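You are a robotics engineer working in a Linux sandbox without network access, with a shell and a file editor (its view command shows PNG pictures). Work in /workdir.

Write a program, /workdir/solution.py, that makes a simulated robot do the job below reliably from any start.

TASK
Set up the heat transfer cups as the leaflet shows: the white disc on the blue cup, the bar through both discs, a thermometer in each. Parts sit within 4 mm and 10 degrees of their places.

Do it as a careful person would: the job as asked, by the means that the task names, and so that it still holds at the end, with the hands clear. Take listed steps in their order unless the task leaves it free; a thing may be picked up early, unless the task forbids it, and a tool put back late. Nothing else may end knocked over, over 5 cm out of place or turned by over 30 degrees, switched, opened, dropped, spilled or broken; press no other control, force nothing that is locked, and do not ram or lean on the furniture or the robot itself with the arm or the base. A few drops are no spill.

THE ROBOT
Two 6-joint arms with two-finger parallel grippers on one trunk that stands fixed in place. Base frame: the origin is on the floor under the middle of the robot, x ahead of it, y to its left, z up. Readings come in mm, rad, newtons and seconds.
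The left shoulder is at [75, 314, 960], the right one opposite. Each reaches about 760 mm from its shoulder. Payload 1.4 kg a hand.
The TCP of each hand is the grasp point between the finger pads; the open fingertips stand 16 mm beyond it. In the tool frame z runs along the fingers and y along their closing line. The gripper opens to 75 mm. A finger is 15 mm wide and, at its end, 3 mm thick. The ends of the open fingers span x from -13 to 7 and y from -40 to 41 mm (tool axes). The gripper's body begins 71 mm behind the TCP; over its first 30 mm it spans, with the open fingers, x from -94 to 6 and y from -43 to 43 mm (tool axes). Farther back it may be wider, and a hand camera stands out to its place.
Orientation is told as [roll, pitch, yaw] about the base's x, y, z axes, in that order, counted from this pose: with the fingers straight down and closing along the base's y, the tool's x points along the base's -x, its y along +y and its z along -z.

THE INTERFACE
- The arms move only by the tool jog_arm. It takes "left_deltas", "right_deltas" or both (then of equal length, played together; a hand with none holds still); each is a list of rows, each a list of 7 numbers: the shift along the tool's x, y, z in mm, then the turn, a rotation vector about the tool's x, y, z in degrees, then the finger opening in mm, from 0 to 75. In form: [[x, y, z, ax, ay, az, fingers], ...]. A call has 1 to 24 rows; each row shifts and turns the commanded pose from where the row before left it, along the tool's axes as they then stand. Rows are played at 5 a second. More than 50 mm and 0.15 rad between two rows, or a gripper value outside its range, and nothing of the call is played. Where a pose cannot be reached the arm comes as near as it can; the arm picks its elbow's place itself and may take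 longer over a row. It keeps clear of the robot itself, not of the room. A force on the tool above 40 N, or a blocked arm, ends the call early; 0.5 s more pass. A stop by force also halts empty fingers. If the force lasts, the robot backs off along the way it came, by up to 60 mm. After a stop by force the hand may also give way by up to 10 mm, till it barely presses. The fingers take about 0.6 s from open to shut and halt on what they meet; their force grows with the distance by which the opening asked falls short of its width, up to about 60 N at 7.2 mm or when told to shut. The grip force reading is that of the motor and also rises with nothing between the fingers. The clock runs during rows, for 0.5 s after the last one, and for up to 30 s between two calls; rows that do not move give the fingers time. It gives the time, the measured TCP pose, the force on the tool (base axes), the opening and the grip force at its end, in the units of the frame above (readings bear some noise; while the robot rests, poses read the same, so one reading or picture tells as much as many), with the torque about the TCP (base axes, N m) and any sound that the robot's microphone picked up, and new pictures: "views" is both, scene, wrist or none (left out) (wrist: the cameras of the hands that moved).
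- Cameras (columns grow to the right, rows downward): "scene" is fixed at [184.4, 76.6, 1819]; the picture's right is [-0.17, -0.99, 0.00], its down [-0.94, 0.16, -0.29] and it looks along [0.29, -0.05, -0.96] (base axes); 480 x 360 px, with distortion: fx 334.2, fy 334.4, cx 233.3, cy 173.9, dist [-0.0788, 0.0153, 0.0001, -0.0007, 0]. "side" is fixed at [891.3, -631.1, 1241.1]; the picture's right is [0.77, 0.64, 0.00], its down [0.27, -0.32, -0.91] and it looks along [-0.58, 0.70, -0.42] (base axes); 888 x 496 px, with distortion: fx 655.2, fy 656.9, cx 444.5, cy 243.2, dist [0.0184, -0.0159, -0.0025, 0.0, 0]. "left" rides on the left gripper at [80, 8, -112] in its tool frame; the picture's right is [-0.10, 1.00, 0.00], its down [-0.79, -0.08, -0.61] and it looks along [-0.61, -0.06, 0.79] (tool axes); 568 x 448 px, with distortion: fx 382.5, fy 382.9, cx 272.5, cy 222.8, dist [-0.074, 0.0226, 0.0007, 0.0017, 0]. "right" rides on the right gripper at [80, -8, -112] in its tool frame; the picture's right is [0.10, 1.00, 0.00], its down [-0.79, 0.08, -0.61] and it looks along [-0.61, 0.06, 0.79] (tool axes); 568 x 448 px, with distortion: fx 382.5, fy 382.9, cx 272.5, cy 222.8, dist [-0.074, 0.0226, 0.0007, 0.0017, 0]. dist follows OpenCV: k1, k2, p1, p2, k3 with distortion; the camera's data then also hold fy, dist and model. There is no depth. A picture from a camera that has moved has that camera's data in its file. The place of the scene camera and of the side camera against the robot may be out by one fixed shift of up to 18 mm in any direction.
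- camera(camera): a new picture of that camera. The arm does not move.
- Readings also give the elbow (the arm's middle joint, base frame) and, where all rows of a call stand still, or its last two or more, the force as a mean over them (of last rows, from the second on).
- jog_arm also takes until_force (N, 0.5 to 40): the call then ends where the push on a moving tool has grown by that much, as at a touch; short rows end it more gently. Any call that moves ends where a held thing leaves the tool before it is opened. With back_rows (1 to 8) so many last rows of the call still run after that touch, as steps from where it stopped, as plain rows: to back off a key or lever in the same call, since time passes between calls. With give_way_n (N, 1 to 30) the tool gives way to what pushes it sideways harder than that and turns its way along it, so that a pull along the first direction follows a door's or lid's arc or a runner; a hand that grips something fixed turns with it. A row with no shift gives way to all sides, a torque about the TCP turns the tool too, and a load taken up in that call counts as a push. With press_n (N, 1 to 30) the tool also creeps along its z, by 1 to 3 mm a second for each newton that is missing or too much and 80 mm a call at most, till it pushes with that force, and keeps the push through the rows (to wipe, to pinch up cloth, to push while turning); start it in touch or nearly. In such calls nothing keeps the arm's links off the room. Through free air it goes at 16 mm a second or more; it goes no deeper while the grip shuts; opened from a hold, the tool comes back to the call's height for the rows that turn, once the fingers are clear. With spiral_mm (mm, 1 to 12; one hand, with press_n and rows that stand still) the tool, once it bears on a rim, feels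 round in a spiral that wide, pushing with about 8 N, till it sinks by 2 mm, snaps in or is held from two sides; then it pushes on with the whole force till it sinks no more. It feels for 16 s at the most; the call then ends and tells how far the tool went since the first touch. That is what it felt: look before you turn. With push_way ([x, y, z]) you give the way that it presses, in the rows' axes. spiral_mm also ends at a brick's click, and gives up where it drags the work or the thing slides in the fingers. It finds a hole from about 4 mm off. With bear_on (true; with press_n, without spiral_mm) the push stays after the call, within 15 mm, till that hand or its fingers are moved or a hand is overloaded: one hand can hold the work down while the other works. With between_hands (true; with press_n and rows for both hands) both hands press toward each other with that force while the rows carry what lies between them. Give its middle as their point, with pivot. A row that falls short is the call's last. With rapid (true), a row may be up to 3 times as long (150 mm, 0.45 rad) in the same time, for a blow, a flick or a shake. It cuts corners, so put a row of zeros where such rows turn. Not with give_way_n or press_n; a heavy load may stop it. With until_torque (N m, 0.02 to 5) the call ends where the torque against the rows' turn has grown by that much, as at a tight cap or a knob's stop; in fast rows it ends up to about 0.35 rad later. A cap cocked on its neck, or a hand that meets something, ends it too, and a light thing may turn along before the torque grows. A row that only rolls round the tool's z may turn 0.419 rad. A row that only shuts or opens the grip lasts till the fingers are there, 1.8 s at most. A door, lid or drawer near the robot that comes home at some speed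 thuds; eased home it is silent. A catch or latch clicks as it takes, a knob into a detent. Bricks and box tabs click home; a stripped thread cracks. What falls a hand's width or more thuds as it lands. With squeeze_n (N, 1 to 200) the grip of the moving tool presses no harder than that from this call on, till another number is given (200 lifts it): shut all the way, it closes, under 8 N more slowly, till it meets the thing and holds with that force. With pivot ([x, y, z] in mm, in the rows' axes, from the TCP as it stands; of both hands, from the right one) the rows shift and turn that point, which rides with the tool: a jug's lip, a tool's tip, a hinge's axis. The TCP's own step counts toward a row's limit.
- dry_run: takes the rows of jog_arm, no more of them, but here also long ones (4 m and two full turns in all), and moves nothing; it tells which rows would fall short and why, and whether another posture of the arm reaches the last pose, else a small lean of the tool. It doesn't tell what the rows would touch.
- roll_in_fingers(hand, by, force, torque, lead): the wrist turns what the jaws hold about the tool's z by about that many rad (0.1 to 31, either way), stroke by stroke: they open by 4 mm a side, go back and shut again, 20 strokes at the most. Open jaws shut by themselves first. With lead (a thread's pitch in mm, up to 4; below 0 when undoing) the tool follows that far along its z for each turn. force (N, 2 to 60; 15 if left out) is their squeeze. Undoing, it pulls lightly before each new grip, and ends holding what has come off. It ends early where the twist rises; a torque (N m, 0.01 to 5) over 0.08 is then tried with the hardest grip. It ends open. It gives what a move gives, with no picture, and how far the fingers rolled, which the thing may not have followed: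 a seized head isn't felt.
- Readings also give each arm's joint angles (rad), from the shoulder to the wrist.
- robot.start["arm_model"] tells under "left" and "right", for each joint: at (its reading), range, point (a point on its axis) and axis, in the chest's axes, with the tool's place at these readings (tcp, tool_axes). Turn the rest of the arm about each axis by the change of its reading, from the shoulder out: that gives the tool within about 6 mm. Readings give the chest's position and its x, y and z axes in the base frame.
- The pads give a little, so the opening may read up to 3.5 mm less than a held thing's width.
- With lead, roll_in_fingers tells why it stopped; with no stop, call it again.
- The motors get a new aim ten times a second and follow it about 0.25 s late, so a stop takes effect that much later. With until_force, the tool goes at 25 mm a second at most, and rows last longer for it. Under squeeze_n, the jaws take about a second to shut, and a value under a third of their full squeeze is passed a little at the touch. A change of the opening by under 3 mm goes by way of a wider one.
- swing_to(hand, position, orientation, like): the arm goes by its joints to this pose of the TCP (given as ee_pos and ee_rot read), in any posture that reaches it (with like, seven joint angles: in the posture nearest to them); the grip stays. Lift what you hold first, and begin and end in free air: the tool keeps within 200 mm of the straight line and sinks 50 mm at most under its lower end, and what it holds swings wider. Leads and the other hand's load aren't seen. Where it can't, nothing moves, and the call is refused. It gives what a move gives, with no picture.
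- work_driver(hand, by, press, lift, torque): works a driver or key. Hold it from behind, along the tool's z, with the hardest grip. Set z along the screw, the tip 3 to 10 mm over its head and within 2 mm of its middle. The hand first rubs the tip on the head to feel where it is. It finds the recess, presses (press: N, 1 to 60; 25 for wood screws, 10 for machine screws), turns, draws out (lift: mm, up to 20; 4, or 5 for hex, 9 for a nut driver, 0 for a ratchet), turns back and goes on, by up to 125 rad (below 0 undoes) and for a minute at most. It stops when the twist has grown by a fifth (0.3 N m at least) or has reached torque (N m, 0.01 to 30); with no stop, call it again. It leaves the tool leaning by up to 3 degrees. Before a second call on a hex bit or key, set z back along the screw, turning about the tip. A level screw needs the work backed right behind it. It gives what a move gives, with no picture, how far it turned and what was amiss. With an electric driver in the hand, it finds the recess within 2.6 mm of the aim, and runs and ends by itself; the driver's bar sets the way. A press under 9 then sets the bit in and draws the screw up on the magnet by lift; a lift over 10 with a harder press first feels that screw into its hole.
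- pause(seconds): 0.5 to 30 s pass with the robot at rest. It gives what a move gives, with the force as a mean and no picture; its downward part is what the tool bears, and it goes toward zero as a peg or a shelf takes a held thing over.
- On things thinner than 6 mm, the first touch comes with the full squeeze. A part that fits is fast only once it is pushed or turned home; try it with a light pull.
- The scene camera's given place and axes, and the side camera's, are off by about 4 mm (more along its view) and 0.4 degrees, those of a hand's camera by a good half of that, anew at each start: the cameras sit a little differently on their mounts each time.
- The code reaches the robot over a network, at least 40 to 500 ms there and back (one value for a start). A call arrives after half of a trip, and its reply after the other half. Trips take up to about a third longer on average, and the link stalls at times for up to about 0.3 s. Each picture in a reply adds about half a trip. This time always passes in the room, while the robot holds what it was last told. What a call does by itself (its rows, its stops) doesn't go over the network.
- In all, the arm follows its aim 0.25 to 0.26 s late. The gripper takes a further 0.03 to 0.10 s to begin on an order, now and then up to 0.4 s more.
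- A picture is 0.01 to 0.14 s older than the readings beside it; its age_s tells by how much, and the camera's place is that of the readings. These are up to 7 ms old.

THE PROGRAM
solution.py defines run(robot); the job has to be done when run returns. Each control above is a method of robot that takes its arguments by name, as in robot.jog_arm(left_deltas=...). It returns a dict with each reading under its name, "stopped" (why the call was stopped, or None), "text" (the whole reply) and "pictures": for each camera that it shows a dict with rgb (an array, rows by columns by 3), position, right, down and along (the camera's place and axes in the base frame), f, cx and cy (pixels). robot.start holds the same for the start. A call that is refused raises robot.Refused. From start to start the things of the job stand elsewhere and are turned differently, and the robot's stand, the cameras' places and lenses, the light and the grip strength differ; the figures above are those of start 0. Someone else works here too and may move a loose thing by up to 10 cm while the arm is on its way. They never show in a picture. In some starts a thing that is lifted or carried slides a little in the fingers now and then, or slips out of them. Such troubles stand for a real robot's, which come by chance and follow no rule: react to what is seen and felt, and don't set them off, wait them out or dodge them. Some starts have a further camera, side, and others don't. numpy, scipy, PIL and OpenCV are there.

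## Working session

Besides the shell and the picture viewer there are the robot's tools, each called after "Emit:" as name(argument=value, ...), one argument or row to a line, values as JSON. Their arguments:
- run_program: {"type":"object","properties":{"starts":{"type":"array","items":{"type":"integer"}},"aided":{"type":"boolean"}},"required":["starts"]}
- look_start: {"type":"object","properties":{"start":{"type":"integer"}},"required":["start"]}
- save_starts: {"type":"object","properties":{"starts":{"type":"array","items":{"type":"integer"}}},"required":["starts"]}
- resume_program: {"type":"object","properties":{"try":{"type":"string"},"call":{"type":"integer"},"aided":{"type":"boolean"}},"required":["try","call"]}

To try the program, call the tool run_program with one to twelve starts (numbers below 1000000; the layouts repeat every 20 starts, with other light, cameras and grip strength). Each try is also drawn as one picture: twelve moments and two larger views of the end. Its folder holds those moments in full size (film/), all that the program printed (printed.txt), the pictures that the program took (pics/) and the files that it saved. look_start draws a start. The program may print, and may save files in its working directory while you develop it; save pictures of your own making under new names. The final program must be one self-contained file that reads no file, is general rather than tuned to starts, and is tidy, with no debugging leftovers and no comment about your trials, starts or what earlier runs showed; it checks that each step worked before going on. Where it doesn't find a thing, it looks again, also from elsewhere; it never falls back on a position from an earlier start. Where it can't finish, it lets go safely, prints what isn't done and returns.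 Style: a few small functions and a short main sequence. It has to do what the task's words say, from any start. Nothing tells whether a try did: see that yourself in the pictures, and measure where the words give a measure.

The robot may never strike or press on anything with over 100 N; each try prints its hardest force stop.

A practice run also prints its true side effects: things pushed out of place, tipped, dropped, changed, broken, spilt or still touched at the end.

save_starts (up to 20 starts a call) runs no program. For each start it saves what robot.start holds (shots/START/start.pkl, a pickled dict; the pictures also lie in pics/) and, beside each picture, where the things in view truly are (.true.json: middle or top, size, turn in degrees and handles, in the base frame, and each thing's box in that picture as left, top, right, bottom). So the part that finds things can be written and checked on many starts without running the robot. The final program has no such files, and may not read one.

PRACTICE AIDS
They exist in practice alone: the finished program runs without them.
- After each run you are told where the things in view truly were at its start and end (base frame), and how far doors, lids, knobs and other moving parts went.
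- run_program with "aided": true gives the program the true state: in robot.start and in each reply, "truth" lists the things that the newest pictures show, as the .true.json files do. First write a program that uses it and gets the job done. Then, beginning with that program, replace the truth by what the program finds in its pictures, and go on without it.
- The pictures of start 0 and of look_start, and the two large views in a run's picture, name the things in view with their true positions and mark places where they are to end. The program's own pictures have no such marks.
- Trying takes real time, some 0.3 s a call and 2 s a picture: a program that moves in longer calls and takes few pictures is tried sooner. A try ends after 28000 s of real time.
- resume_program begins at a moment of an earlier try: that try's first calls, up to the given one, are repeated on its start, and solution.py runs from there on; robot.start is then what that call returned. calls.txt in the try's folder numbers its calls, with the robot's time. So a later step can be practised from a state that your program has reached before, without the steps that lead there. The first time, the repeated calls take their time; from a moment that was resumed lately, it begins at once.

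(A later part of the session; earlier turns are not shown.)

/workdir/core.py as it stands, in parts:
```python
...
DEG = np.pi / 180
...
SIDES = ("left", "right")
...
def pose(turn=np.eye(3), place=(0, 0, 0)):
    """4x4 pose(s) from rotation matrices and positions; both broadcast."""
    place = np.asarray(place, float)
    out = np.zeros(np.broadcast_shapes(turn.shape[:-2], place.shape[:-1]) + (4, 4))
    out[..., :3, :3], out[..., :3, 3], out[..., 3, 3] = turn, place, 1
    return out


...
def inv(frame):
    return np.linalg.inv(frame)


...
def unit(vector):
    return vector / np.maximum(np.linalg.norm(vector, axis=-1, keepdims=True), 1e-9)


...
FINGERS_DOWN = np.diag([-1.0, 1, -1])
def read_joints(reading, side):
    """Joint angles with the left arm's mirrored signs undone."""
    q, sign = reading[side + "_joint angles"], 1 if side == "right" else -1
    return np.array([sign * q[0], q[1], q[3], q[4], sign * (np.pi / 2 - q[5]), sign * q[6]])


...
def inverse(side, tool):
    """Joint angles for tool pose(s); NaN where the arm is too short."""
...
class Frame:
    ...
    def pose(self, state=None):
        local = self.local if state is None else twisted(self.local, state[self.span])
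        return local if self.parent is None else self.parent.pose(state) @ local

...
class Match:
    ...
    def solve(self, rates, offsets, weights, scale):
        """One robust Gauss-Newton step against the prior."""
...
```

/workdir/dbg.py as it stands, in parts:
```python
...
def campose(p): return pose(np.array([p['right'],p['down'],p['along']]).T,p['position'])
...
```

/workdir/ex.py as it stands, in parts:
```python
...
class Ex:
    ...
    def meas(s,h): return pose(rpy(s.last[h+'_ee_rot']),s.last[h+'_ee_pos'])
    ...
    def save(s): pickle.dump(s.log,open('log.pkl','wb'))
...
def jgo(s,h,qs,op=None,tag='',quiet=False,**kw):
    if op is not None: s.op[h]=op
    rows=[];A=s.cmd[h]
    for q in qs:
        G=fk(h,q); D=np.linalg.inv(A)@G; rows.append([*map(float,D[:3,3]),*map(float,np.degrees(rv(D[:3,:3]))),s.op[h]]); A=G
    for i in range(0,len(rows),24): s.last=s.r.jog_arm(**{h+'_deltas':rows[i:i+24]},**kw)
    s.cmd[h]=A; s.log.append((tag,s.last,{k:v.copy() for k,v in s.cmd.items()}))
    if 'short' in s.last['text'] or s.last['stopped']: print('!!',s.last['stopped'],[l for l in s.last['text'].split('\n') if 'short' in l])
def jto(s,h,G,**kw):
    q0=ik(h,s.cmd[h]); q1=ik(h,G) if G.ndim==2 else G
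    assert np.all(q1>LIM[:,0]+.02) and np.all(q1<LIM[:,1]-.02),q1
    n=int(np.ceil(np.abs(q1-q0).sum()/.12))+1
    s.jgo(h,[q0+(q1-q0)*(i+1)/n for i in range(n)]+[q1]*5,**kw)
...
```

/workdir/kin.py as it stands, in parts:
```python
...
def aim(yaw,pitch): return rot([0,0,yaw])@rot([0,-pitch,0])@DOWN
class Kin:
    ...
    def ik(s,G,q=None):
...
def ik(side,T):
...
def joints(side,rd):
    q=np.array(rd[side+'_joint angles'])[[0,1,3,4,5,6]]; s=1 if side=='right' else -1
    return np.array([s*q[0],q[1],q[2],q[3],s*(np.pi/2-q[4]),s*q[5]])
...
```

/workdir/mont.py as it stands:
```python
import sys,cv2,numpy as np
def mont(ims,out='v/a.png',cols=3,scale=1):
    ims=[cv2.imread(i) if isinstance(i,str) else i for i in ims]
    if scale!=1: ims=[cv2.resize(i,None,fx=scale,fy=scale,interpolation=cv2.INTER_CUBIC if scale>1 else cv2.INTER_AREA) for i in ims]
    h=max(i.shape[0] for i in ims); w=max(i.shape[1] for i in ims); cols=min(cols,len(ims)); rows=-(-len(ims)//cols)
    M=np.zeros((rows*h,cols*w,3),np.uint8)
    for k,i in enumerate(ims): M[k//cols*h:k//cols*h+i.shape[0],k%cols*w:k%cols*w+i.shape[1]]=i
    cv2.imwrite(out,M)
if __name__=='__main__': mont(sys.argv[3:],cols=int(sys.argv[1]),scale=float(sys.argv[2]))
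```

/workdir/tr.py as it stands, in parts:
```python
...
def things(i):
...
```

```bash
cd /workdir; cat > plan2.py <<'E'
from ex import *
def run(robot):
    e=Ex(robot); h='right'; rng=np.random.default_rng(0)
    G=pose(aim(np.radians(-10),np.radians(15)),(420,-450,900))
    e.jto(h,G,op=0)
    def q(): return ik(h,e.meas(h))
    def sh(G,d): G=G.copy(); G[:3,3]+=d; return G
    print('ik vs joints',np.degrees(q()-joints(e.last,h)) if 0 else '')
    for name,up,n,side in(('fast',14,1,1.2),('mid',14,3,1.2),('slow',14,8,1.2)):
        lag=np.zeros(6); out=[]
        qa=ik(h,sh(G,(0,0,up)))-ik(h,G); s=np.where(qa>0,1,-1); 
        band=np.radians([.25,1.4,.8,.6,.75,.6]); off=s*(np.maximum(np.abs(qa),np.radians(.5)))
        for k in range(9):
            g=sh(G,np.r_[rng.uniform(-2,2,2),0]); qg=ik(h,g); c=qg+lag
            if k==0: c=qg-s*band
            top=c+off+2*s*band
            e.jgo(h,[top,top]+[c+off*(1-(i+1)/n) for i in range(n)]+[c]*4)
            M=e.meas(h); out.append(np.r_[M[:3,3]-g[:3,3],np.degrees(q()-qg)])
            lag=c-q()
        print(name,'lag',np.degrees(lag)); print(np.array(out))
    # descent from rest in steps
    for st,n in((2,1),(5,1),(20,4),(20,10)):
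        e.jgo(h,[top,top]+[c+off*(1-(i+1)/3) for i in range(3)]+[c]*4); M0=e.meas(h); q0=q(); lag=c-q0; out=[]
        for k in range(4 if st<10 else 1):
            e.jgo(h,[ik(h,sh(M0,(0,0,-st*(k+(i+1)/n))))+lag for i in range(n)]+[ik(h,sh(M0,(0,0,-st*(k+1))))+lag]*3); out.append(e.meas(h)[:3,3]-M0[:3,3])
        print('desc',st,n,*out)
    # press on the table
    G2=pose(aim(np.radians(-10),np.radians(15)),(400,-420,790)); e.jto(h,G2)
    for k in range(20):
        g=sh(G2,(0,0,-4*k)); e.jgo(h,[ik(h,g)]*4); print(k,g[2,3],e.meas(h)[:3,3]-g[:3,3],e.last['right_contact_force'],e.last['right_moment'])
    e.jto(h,G2)
    def tell(t,r): print(t,r['time'],r['right_ee_pos'],r['right_ee_rot'],r['right_contact_force'],r['stopped'],[l for l in r['text'].split('\n') if ':' not in l[:22]])
    d=G2[:3,:3].T@[0,0,-1.]
    tell('until',robot.jog_arm(right_deltas=[[*(4*d),0,0,0,0]]*14,until_force=4))
    tell('zero',robot.jog_arm(right_deltas=[[0]*7]*5))
    tell('press',robot.jog_arm(right_deltas=[[0]*7]*8,press_n=3,push_way=list(d)))
    tell('zero',robot.jog_arm(right_deltas=[[0]*7]*5))
    tell('spiral',robot.jog_arm(right_deltas=[[0]*7]*4,press_n=3,spiral_mm=4,push_way=list(d)))
    tell('zero',robot.jog_arm(right_deltas=[[0]*7]*5))
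    tell('up',robot.jog_arm(right_deltas=[[*(-20*d),0,0,0,0]]*2+[[0]*7]*5))
    e.save()
E
cat > solution.py <<'E'
import sys
sys.path.insert(0,'/workdir')
from plan2 import run
E
```

```text
(no output)
```

Emit:
run_program(
  starts=[58],
)

```text
start 58: the program crashed; ended at 101 s after 39 calls; force stops 0; side effects: none; picture: runs/007_start58/film.png
truly, at the start (base frame, mm): weighted cup holder middle [372.0, 40.0, 752.0], turned -109.0 degrees; small sleeve middle [534.0, 194.0, 770.0], turned -177.0 degrees; small white cup middle [375.0, 219.0, 777.0], turned -141.0 degrees; small black disc middle [539.0, 445.0, 749.0], turned -106.0 degrees; small sleeve middle [244.0, 250.0, 770.0], turned 71.0 degrees; small blue cup middle [354.0, -152.0, 777.0], turned 95.0 degrees; small white disc middle [520.0, 33.0, 749.0], turned 178.0 degrees; small wrapped bar middle [548.0, -147.0, 812.0], turned -81.0 degrees; short thermometer middle [505.0, -302.0, 848.0], turned -113.0 degrees; short thermometer middle [565.0, -325.0, 848.0], turned -113.0 degrees; green and blue rung middle [245.0, -590.0, 753.0], turned -176.0 degrees; thumb nut middle [385.0, -590.0, 749.0], turned -90.0 degrees; green and blue rung middle [245.0, -665.0, 753.0], turned -4.0 degrees; red and yellow rung middle [400.0, -665.0, 753.0], turned 3.0 degrees; drilled block middle [535.0, -311.0, 762.0], turned -113.0 degrees; red and yellow rung middle [245.0, -740.0, 753.0], turned 6.0 degrees
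truly, at the end (base frame, mm): weighted cup holder middle [372.0, 40.0, 752.0], turned -109.0 degrees; small sleeve middle [534.0, 194.0, 770.0], turned -177.0 degrees; small white cup middle [375.0, 219.0, 777.0], turned -141.0 degrees; small black disc middle [539.0, 445.0, 749.0], turned -106.0 degrees; small sleeve middle [244.0, 250.0, 770.0], turned 71.0 degrees; small blue cup middle [354.0, -152.0, 777.0], turned 95.0 degrees; small white disc middle [520.0, 33.0, 749.0], turned 178.0 degrees; small wrapped bar middle [548.0, -147.0, 812.0], turned -81.0 degrees; short thermometer middle [505.0, -302.0, 848.0], turned -113.0 degrees; short thermometer middle [565.0, -325.0, 848.0], turned -113.0 degrees; thumb nut middle [385.0, -590.0, 749.0], turned -90.0 degrees; drilled block middle [535.0, -311.0, 762.0], turned -113.0 degrees; red and yellow rung middle [400.0, -665.0, 753.0], turned 3.0 degrees; green and blue rung middle [245.0, -590.0, 753.0], turned -176.0 degrees; green and blue rung middle [245.0, -665.0, 753.0], turned -4.0 degrees; red and yellow rung middle [400.0, -740.0, 753.0], turned 174.0 degrees
.14 -0.5  -0.02  0.42 -0.52  0.5   0.03 -0.02]
 [ 2.24 -1.41  3.   -0.02  0.38 -1.25  0.82 -0.13  0.07]
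 [-1.83  0.77 -0.5  -0.06 -0.28  0.5  -0.09  0.15 -0.04]
 [ 0.88 -0.5   0.4  -0.06 -0.16  0.17 -0.41  0.1  -0.01]
 [-1.25  2.73 -0.4   0.27 -0.24  0.42  0.05  0.02  0.17]]
mid lag [ 0.4   1.11  0.61 -0.6   0.55  0.65]
[[ 0.5   0.71 -3.3   0.09  0.8  -0.42  0.27  0.08  0.02]
 [-0.81  0.4  -0.6  -0.08 -0.24  0.49 -0.34  0.16  0.12]
 [-0.98 -1.09  0.6  -0.22 -0.24  0.22 -0.09  0.06 -0.12]
 [ 1.24  1.17  1.1   0.24  0.18 -0.53  0.44 -0.03  0.03]
 [ 0.51 -0.22 -0.4   0.16  0.06  0.02 -0.17 -0.41  0.08]
 [ 1.26  0.9   0.9   0.17 -0.03 -0.15 -0.    0.02  0.09]
 [-1.75 -1.66 -0.5  -0.42  0.06  0.01  0.21  0.26 -0.12]
 [-0.04 -0.89  0.2  -0.17  0.07 -0.15  0.1   0.15 -0.14]
 [-1.3   0.76 -0.7   0.07 -0.37  0.69 -0.42 -0.09 -0.01]]
slow lag [ 0.5   0.84  1.27 -0.99  0.2   0.86]
[[ 0.86  0.64 -1.9   0.16  0.45 -0.23  0.03 -0.1   0.17]
 [ 0.26  0.37  0.2  -0.06  0.06 -0.14  0.13  0.32 -0.14]
 [-0.89 -0.89 -0.4  -0.12 -0.06  0.18 -0.09 -0.1  -0.09]
 [-0.08 -0.25 -0.1  -0.09  0.02 -0.01  0.    0.12 -0.  ]
 [-0.47 -0.36  1.1  -0.12 -0.11 -0.11  0.23  0.12 -0.04]
 [ 0.49  0.11 -0.5   0.08 -0.02  0.15 -0.28 -0.05 -0.11]
 [ 0.76  0.87 -0.2   0.24  0.31 -0.41  0.33 -0.24  0.24]
 [-0.35  0.14  1.3  -0.17 -0.08 -0.2   0.36  0.44 -0.2 ]
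 [-0.51 -1.03 -1.1  -0.17 -0.02  0.29 -0.33  0.04 -0.08]]
desc 2 1 [ 0.3  0.  -2. ] [ 0.7  0.3 -4.8] [ 1.3  0.4 -5.7] [ 1.6  0.5 -7.9]
desc 5 1 [ 0.6 -0.1 -3.2] [ 0.2  0.1 -8.6] [ -0.2   0.2 -14.1] [  0.6   0.3 -19.3]
Traceback (most recent call last):
  File "/workdir/plan2.py", line 23, in run
    e.jgo(h,[top,top]+[c+off*(1-(i+1)/3) for i in range(3)]+[c]*4); M0=e.meas(h); q0=q(); lag=c-q0; out=[]
    ~~~~~^^^^^^^^^^^^^^^^^^^^^^^^^^^^^^^^^^^^^^^^^^^^^^^^^^^^^^^^^
  File "/workdir/ex.py", line 32, in jgo
    for i in range(0,len(rows),24): s.last=s.r.jog_arm(**{h+'_deltas':rows[i:i+24]},**kw)
                                           ~~~~~~~~~~~^^^^^^^^^^^^^^^^^^^^^^^^^^^^^^^^^^^
Refused: row 1 steps farther than a row can; nothing moved
```

```bash
cd /workdir; cat > plan2.py <<'E'
from ex import *
def run(robot):
    e=Ex(robot); h='right'; rng=np.random.default_rng(0)
    G=pose(aim(np.radians(-10),np.radians(15)),(420,-450,900))
    e.jto(h,G,op=0)
    def q(): return ik(h,e.meas(h))
    def sh(G,d): G=G.copy(); G[:3,3]+=d; return G
    band=np.radians([.25,1.3,.8,.6,.7,.55])
    for name,thr,gain,n in(('A',.04,1,2),('B',.1,.5,2),('C',.1,0,2)):
        lag=np.array([-band,band]); way=np.ones(6,int)
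        for k in range(5):
            g=sh(G,rng.uniform(-4,4,3)); qg=ik(h,g); out=[]
            for it in range(6):
                q0=q(); d=qg-q0; mv=np.abs(d)>np.radians(thr); c0=ik(h,e.cmd[h]); w=(d>0).astype(int)
                c=np.where(mv,qg+lag[w,range(6)],c0); cs=np.where(mv,q0+lag[w,range(6)],c0)
                e.jgo(h,[(c0+cs)/2]+[cs+(c-cs)*(i+1)/n for i in range(n)]+[c]*2)
                q1=q(); err=np.where(mv,c-q1-lag[w,range(6)],0)
                lag[w,range(6)]+=err*(gain or .7)
                if not gain: lag[1-w,range(6)]+=err*.3
                D=e.meas(h)[:3,3]-g[:3,3]; out.append(f'{np.hypot(*D[:2]):.1f}/{D[2]:.1f}')
            print(name,*out,np.degrees(lag[1]-lag[0])/2,np.degrees(lag[1]+lag[0])/2)
    G2=pose(aim(np.radians(-10),np.radians(15)),(400,-420,790)); e.jto(h,G2)
    for k in range(5,20):
        g=sh(G2,(0,0,-4*k)); e.jgo(h,[ik(h,g)]*4); print(k,g[2,3],e.meas(h)[:3,3]-g[:3,3],e.last['right_contact_force'])
    e.jto(h,G2)
    def tell(t,r): print(t,r['time'],r['right_ee_pos'],r['right_ee_rot'],r['right_contact_force'],r['stopped'],[l for l in r['text'].split('\n') if not l.startswith(('left','right','chest','time'))])
    d=G2[:3,:3].T@[0,0,-1.]
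    tell('until',robot.jog_arm(right_deltas=[[*(4*d),0,0,0,0]]*14,until_force=4))
    tell('zero',robot.jog_arm(right_deltas=[[0]*7]*5))
    tell('press',robot.jog_arm(right_deltas=[[0]*7]*8,press_n=3,push_way=list(d)))
    tell('zero',robot.jog_arm(right_deltas=[[0]*7]*5))
    tell('spiral',robot.jog_arm(right_deltas=[[0]*7]*4,press_n=3,spiral_mm=4,push_way=list(d)))
    tell('zero',robot.jog_arm(right_deltas=[[0]*7]*5))
    tell('up',robot.jog_arm(right_deltas=[[*(-20*d),0,0,0,0]]*2+[[0]*7]*5))
    e.save()
E
```

```text
(no output)
```

Emit:
run_program(
  starts=[58],
)

```text
start 58: the program ran to its end; ended at 236 s after 115 calls; force stops 0; side effects: none; picture: runs/008_start58/film.png
truly, at the start (base frame, mm): weighted cup holder middle [372.0, 40.0, 752.0], turned -109.0 degrees; small sleeve middle [534.0, 194.0, 770.0], turned -177.0 degrees; small white cup middle [375.0, 219.0, 777.0], turned -141.0 degrees; small black disc middle [539.0, 445.0, 749.0], turned -106.0 degrees; small sleeve middle [244.0, 250.0, 770.0], turned 71.0 degrees; small blue cup middle [354.0, -152.0, 777.0], turned 95.0 degrees; small white disc middle [520.0, 33.0, 749.0], turned 178.0 degrees; small wrapped bar middle [548.0, -147.0, 812.0], turned -81.0 degrees; short thermometer middle [505.0, -302.0, 848.0], turned -113.0 degrees; short thermometer middle [565.0, -325.0, 848.0], turned -113.0 degrees; green and blue rung middle [245.0, -590.0, 753.0], turned -176.0 degrees; thumb nut middle [385.0, -590.0, 749.0], turned -90.0 degrees; green and blue rung middle [245.0, -665.0, 753.0], turned -4.0 degrees; red and yellow rung middle [400.0, -665.0, 753.0], turned 3.0 degrees; drilled block middle [535.0, -311.0, 762.0], turned -113.0 degrees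; red and yellow rung middle [245.0, -740.0, 753.0], turned 6.0 degrees
truly, at the end (base frame, mm): weighted cup holder middle [372.0, 40.0, 752.0], turned -109.0 degrees; small sleeve middle [534.0, 194.0, 770.0], turned -177.0 degrees; small white cup middle [375.0, 219.0, 777.0], turned -141.0 degrees; small black disc middle [539.0, 445.0, 749.0], turned -106.0 degrees; small sleeve middle [244.0, 250.0, 770.0], turned 71.0 degrees; small blue cup middle [354.0, -152.0, 777.0], turned 95.0 degrees; small white disc middle [520.0, 33.0, 749.0], turned 178.0 degrees; small wrapped bar middle [548.0, -147.0, 812.0], turned -81.0 degrees; short thermometer middle [505.0, -302.0, 848.0], turned -113.0 degrees; short thermometer middle [565.0, -325.0, 848.0], turned -113.0 degrees; thumb nut middle [385.0, -590.0, 749.0], turned -90.0 degrees; drilled block middle [535.0, -311.0, 762.0], turned -113.0 degrees; green and blue rung middle [245.0, -590.0, 753.0], turned -176.0 degrees; red and yellow rung middle [400.0, -665.0, 753.0], turned 3.0 degrees; green and blue rung middle [245.0, -665.0, 753.0], turned -4.0 degrees; bar stand middle [548.0, -147.0, 755.0], turned -81.0 degrees
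  0.08 -0.1  -0.03  0.13]
B 0.9/0.2 0.9/0.3 0.7/0.6 0.8/0.5 0.8/0.5 1.4/-0.7 [0.14 1.11 1.07 0.57 0.43 0.61] [ 0.04 -0.1   0.05 -0.04 -0.04  0.08]
B 0.9/0.2 1.6/-1.7 2.0/0.5 1.0/-0.1 1.0/-1.5 1.5/-1.1 [0.2  1.11 0.93 0.63 0.43 0.64] [ 0.09 -0.13  0.05 -0.01 -0.05  0.07]
C 0.7/-0.1 1.0/-0.2 1.1/-0.2 0.6/-0.2 0.7/0.1 0.8/0.3 [0.2  1.3  0.79 0.53 0.52 0.52] [-0.1   0.   -0.01 -0.11  0.16  0.06]
C 0.7/-0.9 0.7/-0.2 0.8/-0.2 1.5/0.0 0.8/0.4 0.1/-1.3 [0.2  1.26 0.79 0.62 0.47 0.61] [-0.1  -0.18 -0.01  0.06 -0.1   0.  ]
C 1.3/3.3 0.9/-2.5 0.7/-2.1 0.1/0.5 0.2/-0.1 0.2/-0.1 [0.24 1.11 0.81 0.6  0.44 0.64] [ 0.01 -0.26  0.1  -0.25 -0.04 -0.06]
C 0.9/0.7 0.4/-0.2 0.9/-0.3 1.1/-0.3 1.1/-0.4 0.8/-0.5 [0.18 1.14 0.78 0.53 0.44 0.63] [-0.13 -0.17  0.03 -0.14 -0.04  0.07]
C 1.0/-0.5 0.8/-0.6 0.4/-0.0 1.0/0.6 0.9/0.9 0.5/0.6 [0.18 1.22 0.93 0.64 0.44 0.63] [-0.13  0.05 -0.11  0.09 -0.05  0.07]
5 770.0 [ 3.7 -2.3  8.3] [0.6, 0.4, 1.2]
6 766.0 [ 5.1 -2.7  8.7] [-1.3, -0.2, 0.7]
7 762.0 [ 4.7 -2.3  8.7] [0.4, -1.0, 0.8]
8 758.0 [ 5.  -2.4  9. ] [0.1, -0.4, 1.3]
9 754.0 [ 5.5 -2.4  8.6] [-0.1, -0.7, 1.5]
10 750.0 [ 5.8 -2.7  8.6] [0.4, -0.1, 1.0]
11 746.0 [ 6.2 -2.7  9.1] [-0.1, 0.0, 0.8]
12 742.0 [ 6.8 -3.  11.2] [-0.8, -1.0, 5.0]
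13 738.0 [ 6.8 -3.1 15. ] [-1.5, 0.6, 8.7]
14 734.0 [ 6.8 -3.1 18.8] [-2.5, 1.2, 11.9]
15 730.0 [ 6.9 -3.1 22.7] [-3.9, 1.4, 14.5]
16 726.0 [ 6.6 -3.  26.5] [-4.0, 1.0, 16.4]
17 722.0 [ 6.7 -2.9 30.3] [-7.0, 2.1, 21.4]
18 718.0 [ 6.7 -3.  34.1] [-8.3, 2.1, 24.7]
19 714.0 [ 7.  -3.  37.7] [-8.4, 2.0, 28.6]
until 208.8 [406.8, -423.1, 753.2] [0.0, -0.278, -0.171] [-0.9, 0.5, 4.4] stopped in row 14 (right hand): the force on the tool changed by as much as was asked; the commanded pose now lies on the row's line, as far along as the tool got ["stopped in row 14 (right hand): the force on the tool changed by as much as was asked; the commanded pose now lies on the row's line, as far along as the tool got"]
zero 210.6 [406.8, -423.1, 753.3] [0.0, -0.278, -0.171] [-0.5, 0.3, 1.1] None []
press 213.0 [406.8, -423.1, 753.0] [0.0, -0.278, -0.171] [-1.4, 0.3, 7.1] None []
zero 214.9 [406.8, -423.1, 753.0] [0.0, -0.278, -0.171] [-2.4, 0.7, 7.4] None []
spiral 232.1 [405.6, -423.9, 751.1] [-0.005, -0.415, -0.157] [2.3, -1.9, 5.2] None ['the right tool went since the first touch: [-0.2, -1.8, 0.0]']
zero 233.9 [405.6, -423.9, 751.1] [-0.005, -0.415, -0.155] [3.8, -2.1, 3.8] None []
up 236.2 [366.1, -411.7, 772.1] [0.009, -0.276, -0.167] [0.8, -0.7, 0.0] None []
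```

```bash
cd /workdir; head -n 17 runs/008_start58/printed.txt
```

```text
A 1.0/-2.3 0.4/0.1 1.0/0.2 0.3/-0.1 1.4/-0.1 1.3/-1.7 [0.1  1.23 0.84 0.44 0.4  0.66] [ 0.1  -0.14 -0.03 -0.11 -0.09  0.07]
A 1.7/1.9 0.9/0.1 1.9/-0.8 0.1/0.1 1.3/0.3 1.0/0.1 [0.09 1.02 0.76 0.76 0.32 0.41] [ 0.02  0.05 -0.14  0.2  -0.06 -0.08]
A 2.0/-2.2 0.3/0.3 0.1/0.5 0.3/0.5 0.7/-1.1 0.7/0.1 [0.15 1.04 0.96 0.56 0.3  0.47] [ 0.08 -0.07 -0.18 -0.09 -0.06 -0.02]
A 1.2/-0.2 0.5/-0.6 1.3/0.2 0.8/0.8 0.3/0.4 0.4/-0.0 [0.2  0.94 0.9  0.69 0.22 0.6 ] [ 0.13 -0.14 -0.07 -0.07 -0.18  0.08]
A 3.1/-1.5 2.7/1.5 1.5/0.9 1.9/0.3 0.8/0.1 1.3/-1.0 [0.07 0.92 0.93 0.75 0.41 0.5 ] [ 0.13 -0.1  -0.08 -0.02  0.01  0.11]
B 1.7/0.8 0.6/0.7 0.7/0.2 0.6/0.1 0.5/0.1 0.5/0.1 [0.3  1.32 0.93 0.68 0.63 0.57] [ 0.05 -0.02  0.13 -0.08  0.01  0.02]
B 0.8/-2.7 3.0/-1.9 1.4/0.4 0.9/-0.5 1.0/1.6 0.9/1.0 [0.2  1.19 0.99 0.54 0.5  0.5 ] [ 0.02 -0.13  0.13 -0.22 -0.05  0.05]
B 2.1/-2.4 1.0/-0.8 2.0/0.7 0.5/0.7 1.4/-1.8 0.2/0.2 [0.21 1.11 1.05 0.46 0.44 0.6 ] [ 0.02 -0.15  0.08 -0.1  -0.03  0.13]
B 0.9/0.2 0.9/0.3 0.7/0.6 0.8/0.5 0.8/0.5 1.4/-0.7 [0.14 1.11 1.07 0.57 0.43 0.61] [ 0.04 -0.1   0.05 -0.04 -0.04  0.08]
B 0.9/0.2 1.6/-1.7 2.0/0.5 1.0/-0.1 1.0/-1.5 1.5/-1.1 [0.2  1.11 0.93 0.63 0.43 0.64] [ 0.09 -0.13  0.05 -0.01 -0.05  0.07]
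C 0.7/-0.1 1.0/-0.2 1.1/-0.2 0.6/-0.2 0.7/0.1 0.8/0.3 [0.2  1.3  0.79 0.53 0.52 0.52] [-0.1   0.   -0.01 -0.11  0.16  0.06]
C 0.7/-0.9 0.7/-0.2 0.8/-0.2 1.5/0.0 0.8/0.4 0.1/-1.3 [0.2  1.26 0.79 0.62 0.47 0.61] [-0.1  -0.18 -0.01  0.06 -0.1   0.  ]
C 1.3/3.3 0.9/-2.5 0.7/-2.1 0.1/0.5 0.2/-0.1 0.2/-0.1 [0.24 1.11 0.81 0.6  0.44 0.64] [ 0.01 -0.26  0.1  -0.25 -0.04 -0.06]
C 0.9/0.7 0.4/-0.2 0.9/-0.3 1.1/-0.3 1.1/-0.4 0.8/-0.5 [0.18 1.14 0.78 0.53 0.44 0.63] [-0.13 -0.17  0.03 -0.14 -0.04  0.07]
C 1.0/-0.5 0.8/-0.6 0.4/-0.0 1.0/0.6 0.9/0.9 0.5/0.6 [0.18 1.22 0.93 0.64 0.44 0.63] [-0.13  0.05 -0.11  0.09 -0.05  0.07]
5 770.0 [ 3.7 -2.3  8.3] [0.6, 0.4, 1.2]
6 766.0 [ 5.1 -2.7  8.7] [-1.3, -0.2, 0.7]
```

```bash
cd /workdir; export OMP_NUM_THREADS=1 OPENBLAS_NUM_THREADS=1; cat > t5.py <<'E'
from dbg import *
errs=[]
for i in range(20):
    s=pickle.load(open(f'shots/{i}/start.pkl','rb'))
    for h in SIDES:
        T=pose(Rotation.from_euler('xyz',s[h+'_ee_rot']).as_matrix()@FINGERS_DOWN,s[h+'_ee_pos'])
        errs.append(np.r_[(inverse(h,T)-read_joints(s,h))/DEG])
        m=inv(T)@campose(s['pictures'][h])
    if i<3: print(s['chest position'],m[:3,3],s['pictures'][h]['right'],s['pictures'][h]['position'],list(s['pictures']),s[h+'_ee_pos'],s[h+'_ee_rot'])
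print(np.abs(errs).max(0))
print([i for i in range(20) if 'side' in pickle.load(open(f'shots/{i}/start.pkl','rb'))['pictures']])
print([k for k in s if k!='pictures'])
for i in (14,17):
    import tr
    print([t for t in tr.things(i) if 'leaflet' in t['name']])
E
python t5.py; python -c "
import glob
from mont import mont
f=sorted(glob.glob('shots/*/pics/000_side.png'))[:6];print(f)
mont(f,cols=2)"
```

```text
[-0.1, 0.0, 959.9] [  80.04   -7.36 -111.12] [-0.09  1.   -0.  ] [ 209.2 -426.  1108.3] ['scene', 'right', 'left', 'side'] [287.4, -419.9, 995.8] [-0.005, 0.017, -0.009]
[-0.0, 0.1, 960.2] [  79.54   -7.22 -111.15] [-0.09  1.    0.  ] [ 211.2 -423.7 1107.6] ['scene', 'right', 'left', 'side'] [288.9, -417.4, 995.1] [-0.002, 0.017, -0.009]
[-0.1, -0.0, 960.1] [  78.98   -7.6  -111.4 ] [-0.09  1.   -0.01] [ 200.8 -444.9 1107.2] ['scene', 'right', 'left', 'side'] [278.6, -438.4, 994.9] [-0.005, 0.011, -0.007]
[0.1  0.1  0.13 0.15 0.13 0.1 ]
[0, 1, 2, 3, 4, 5, 6, 7, 8, 9, 10, 11, 12, 13, 14, 15, 16, 17, 18, 19]
['stopped', 'text', 'time', 'left_ee_pos', 'left_ee_rot', 'left_contact_force', 'left_moment', 'left_opening', 'left_gripper_force', 'left_joint angles', 'left_elbow', 'right_ee_pos', 'right_ee_rot', 'right_contact_force', 'right_moment', 'right_opening', 'right_gripper_force', 'right_joint angles', 'right_elbow', 'chest position', 'chest axes', 'arm_model']
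[{'name': 'heat transfer leaflet', 'centre': [696.0, 76.0, 873.0], 'size': [420.0, 193.0, 265.0], 'yaw': -88.0, 'tilt': 0, 'foot_top_z': [740.0, 1005.0], 'box': [143, 35, 397, 308]}]
[{'name': 'heat transfer leaflet', 'centre': [745.0, 223.0, 873.0], 'size': [420.0, 193.0, 265.0], 'yaw': -90.0, 'tilt': 0, 'foot_top_z': [740.0, 1005.0], 'box': [445, 115, 683, 340]}]
['shots/0/pics/000_side.png', 'shots/1/pics/000_side.png', 'shots/10/pics/000_side.png', 'shots/11/pics/000_side.png', 'shots/12/pics/000_side.png', 'shots/13/pics/000_side.png']
```

View /workdir/v/a.png

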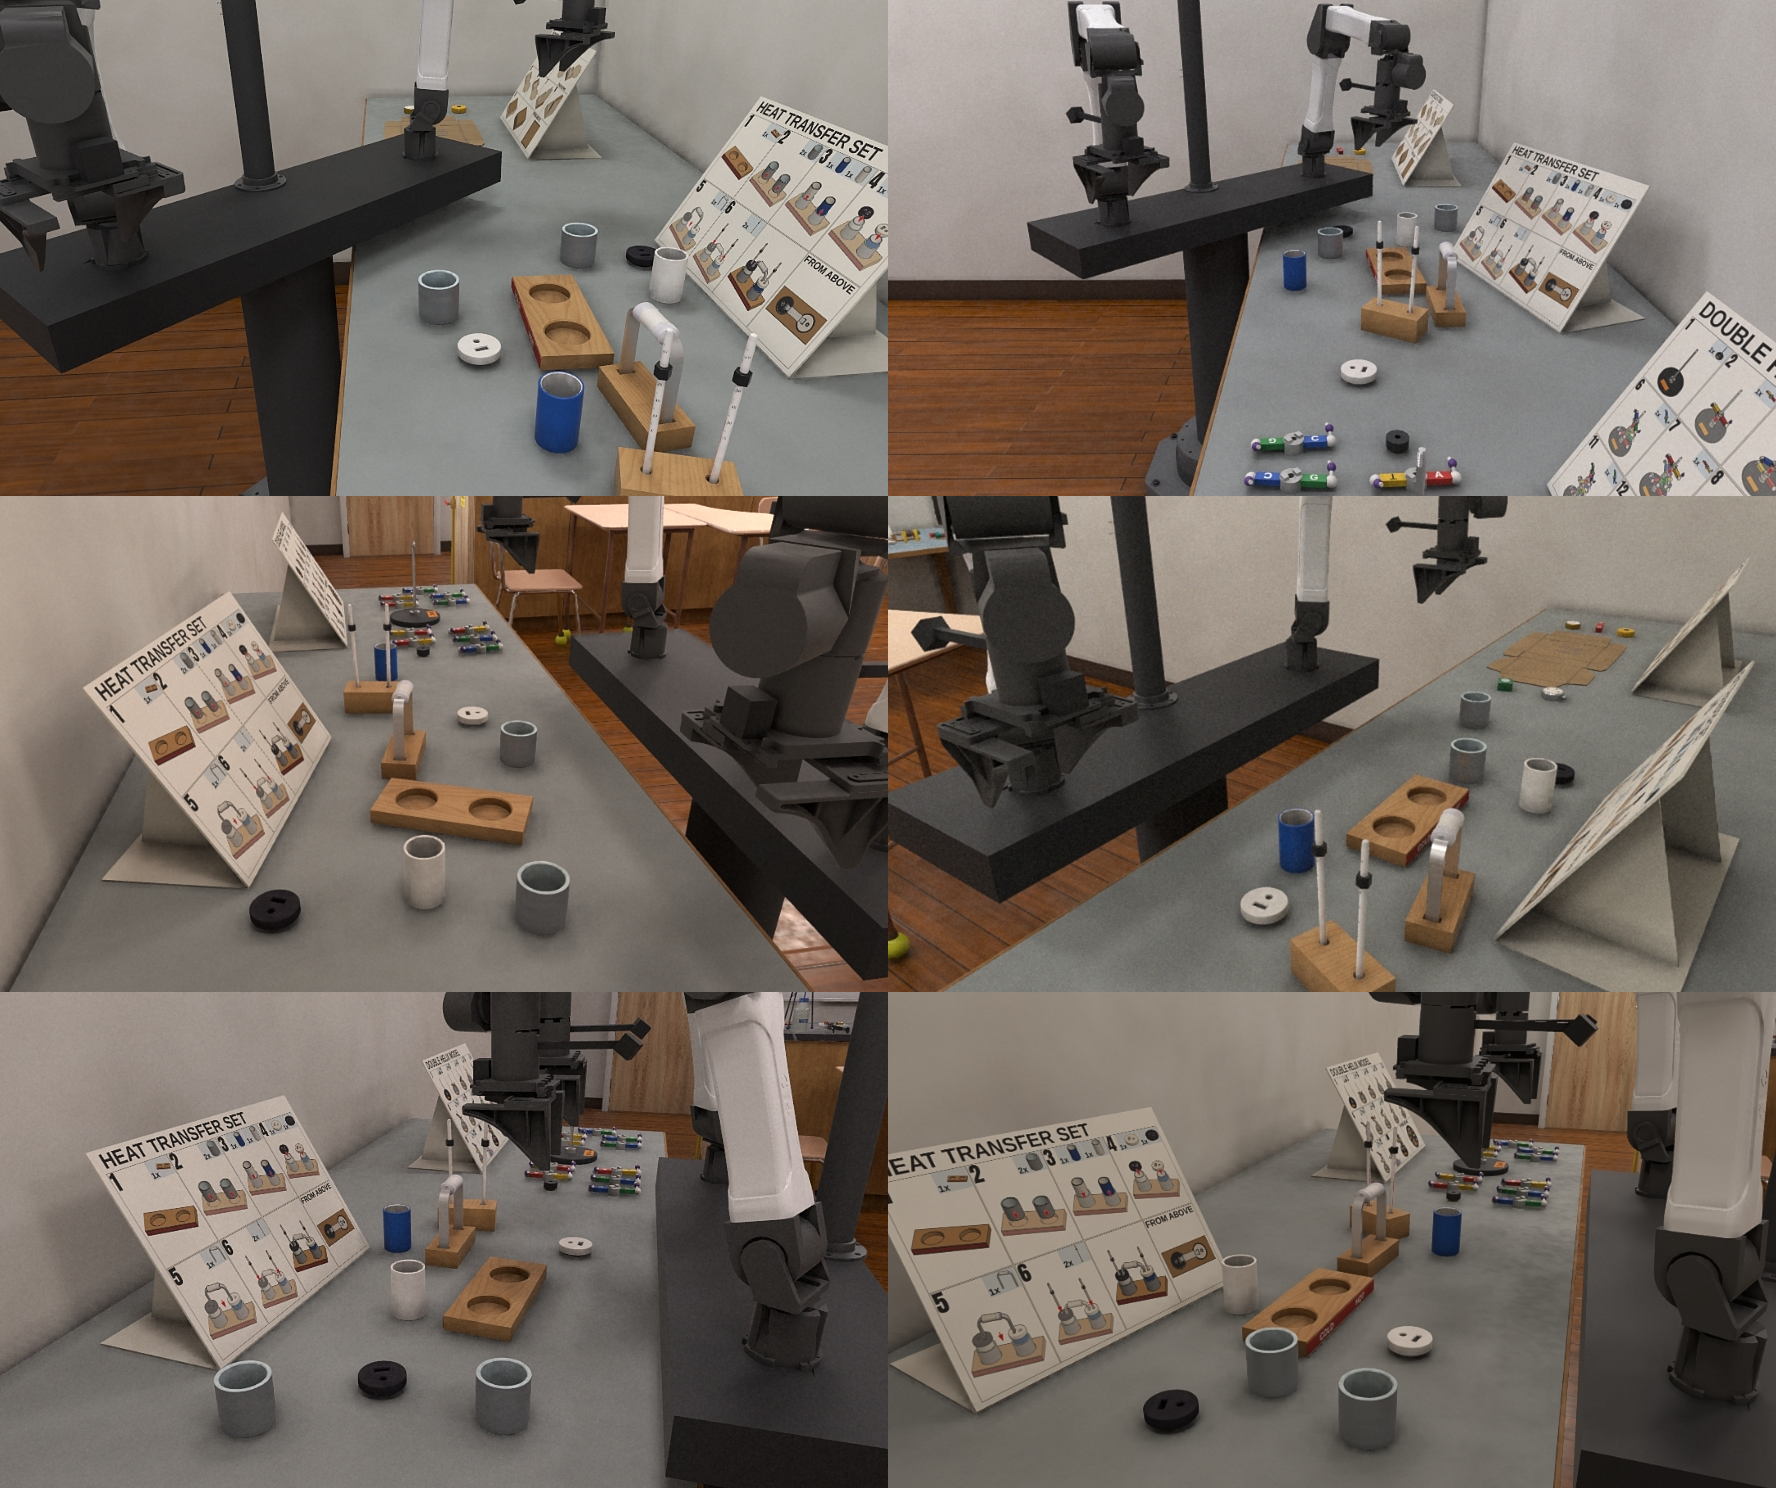

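```bash
cd /workdir; export OMP_NUM_THREADS=1 OPENBLAS_NUM_THREADS=1; cat > t6.py <<'E'
from dbg import *
def ray(i,u,v,c='side'):
    p=pickle.load(open(f'shots/{i}/start.pkl','rb'))['pictures'][c]
    K=np.array([[p['f'],0,p['cx']],[0,p['fy'],p['cy']],[0,0,1]]); n=cv2.undistortPoints(np.array([[[u,v]]],float),K,np.array(p['dist']))[0,0]
    T=campose(p); return T[:3,3],unit(T[:3,:3]@np.r_[n,1])
def tri(obs):
    A=0;b=0
    for o in obs:
        c,d=ray(*o); P=np.eye(3)-np.outer(d,d); A=A+P; b=b+P@c
    return np.linalg.solve(A,b)
print('near right top',tri([(0,52,343),(1,1079-888,252),(11,997-888,851-496),(10,570,641-496)]))
print('near right bot',tri([(0,62,372),(1,1082-888,279),(11,999-888,902-496),(10,571,668-496)]))
print('far right top',tri([(0,501,151),(1,1373-888,174),(11,1379-888,659-496),(12,674,1416-992),(13,1553-888,1451-992)]))
print('mast',tri([(0,260,181),(1,1200-888,187),(11,1155-888,700-496),(12,843,1251-992)]))
E
python t6.py
```

```text
near right top [ 156.99 -432.26  841.33]
near right bot [ 148.15 -432.62  782.89]
far right top [165.52 423.35 850.89]
mast [-63.04   4.38 850.61]
```

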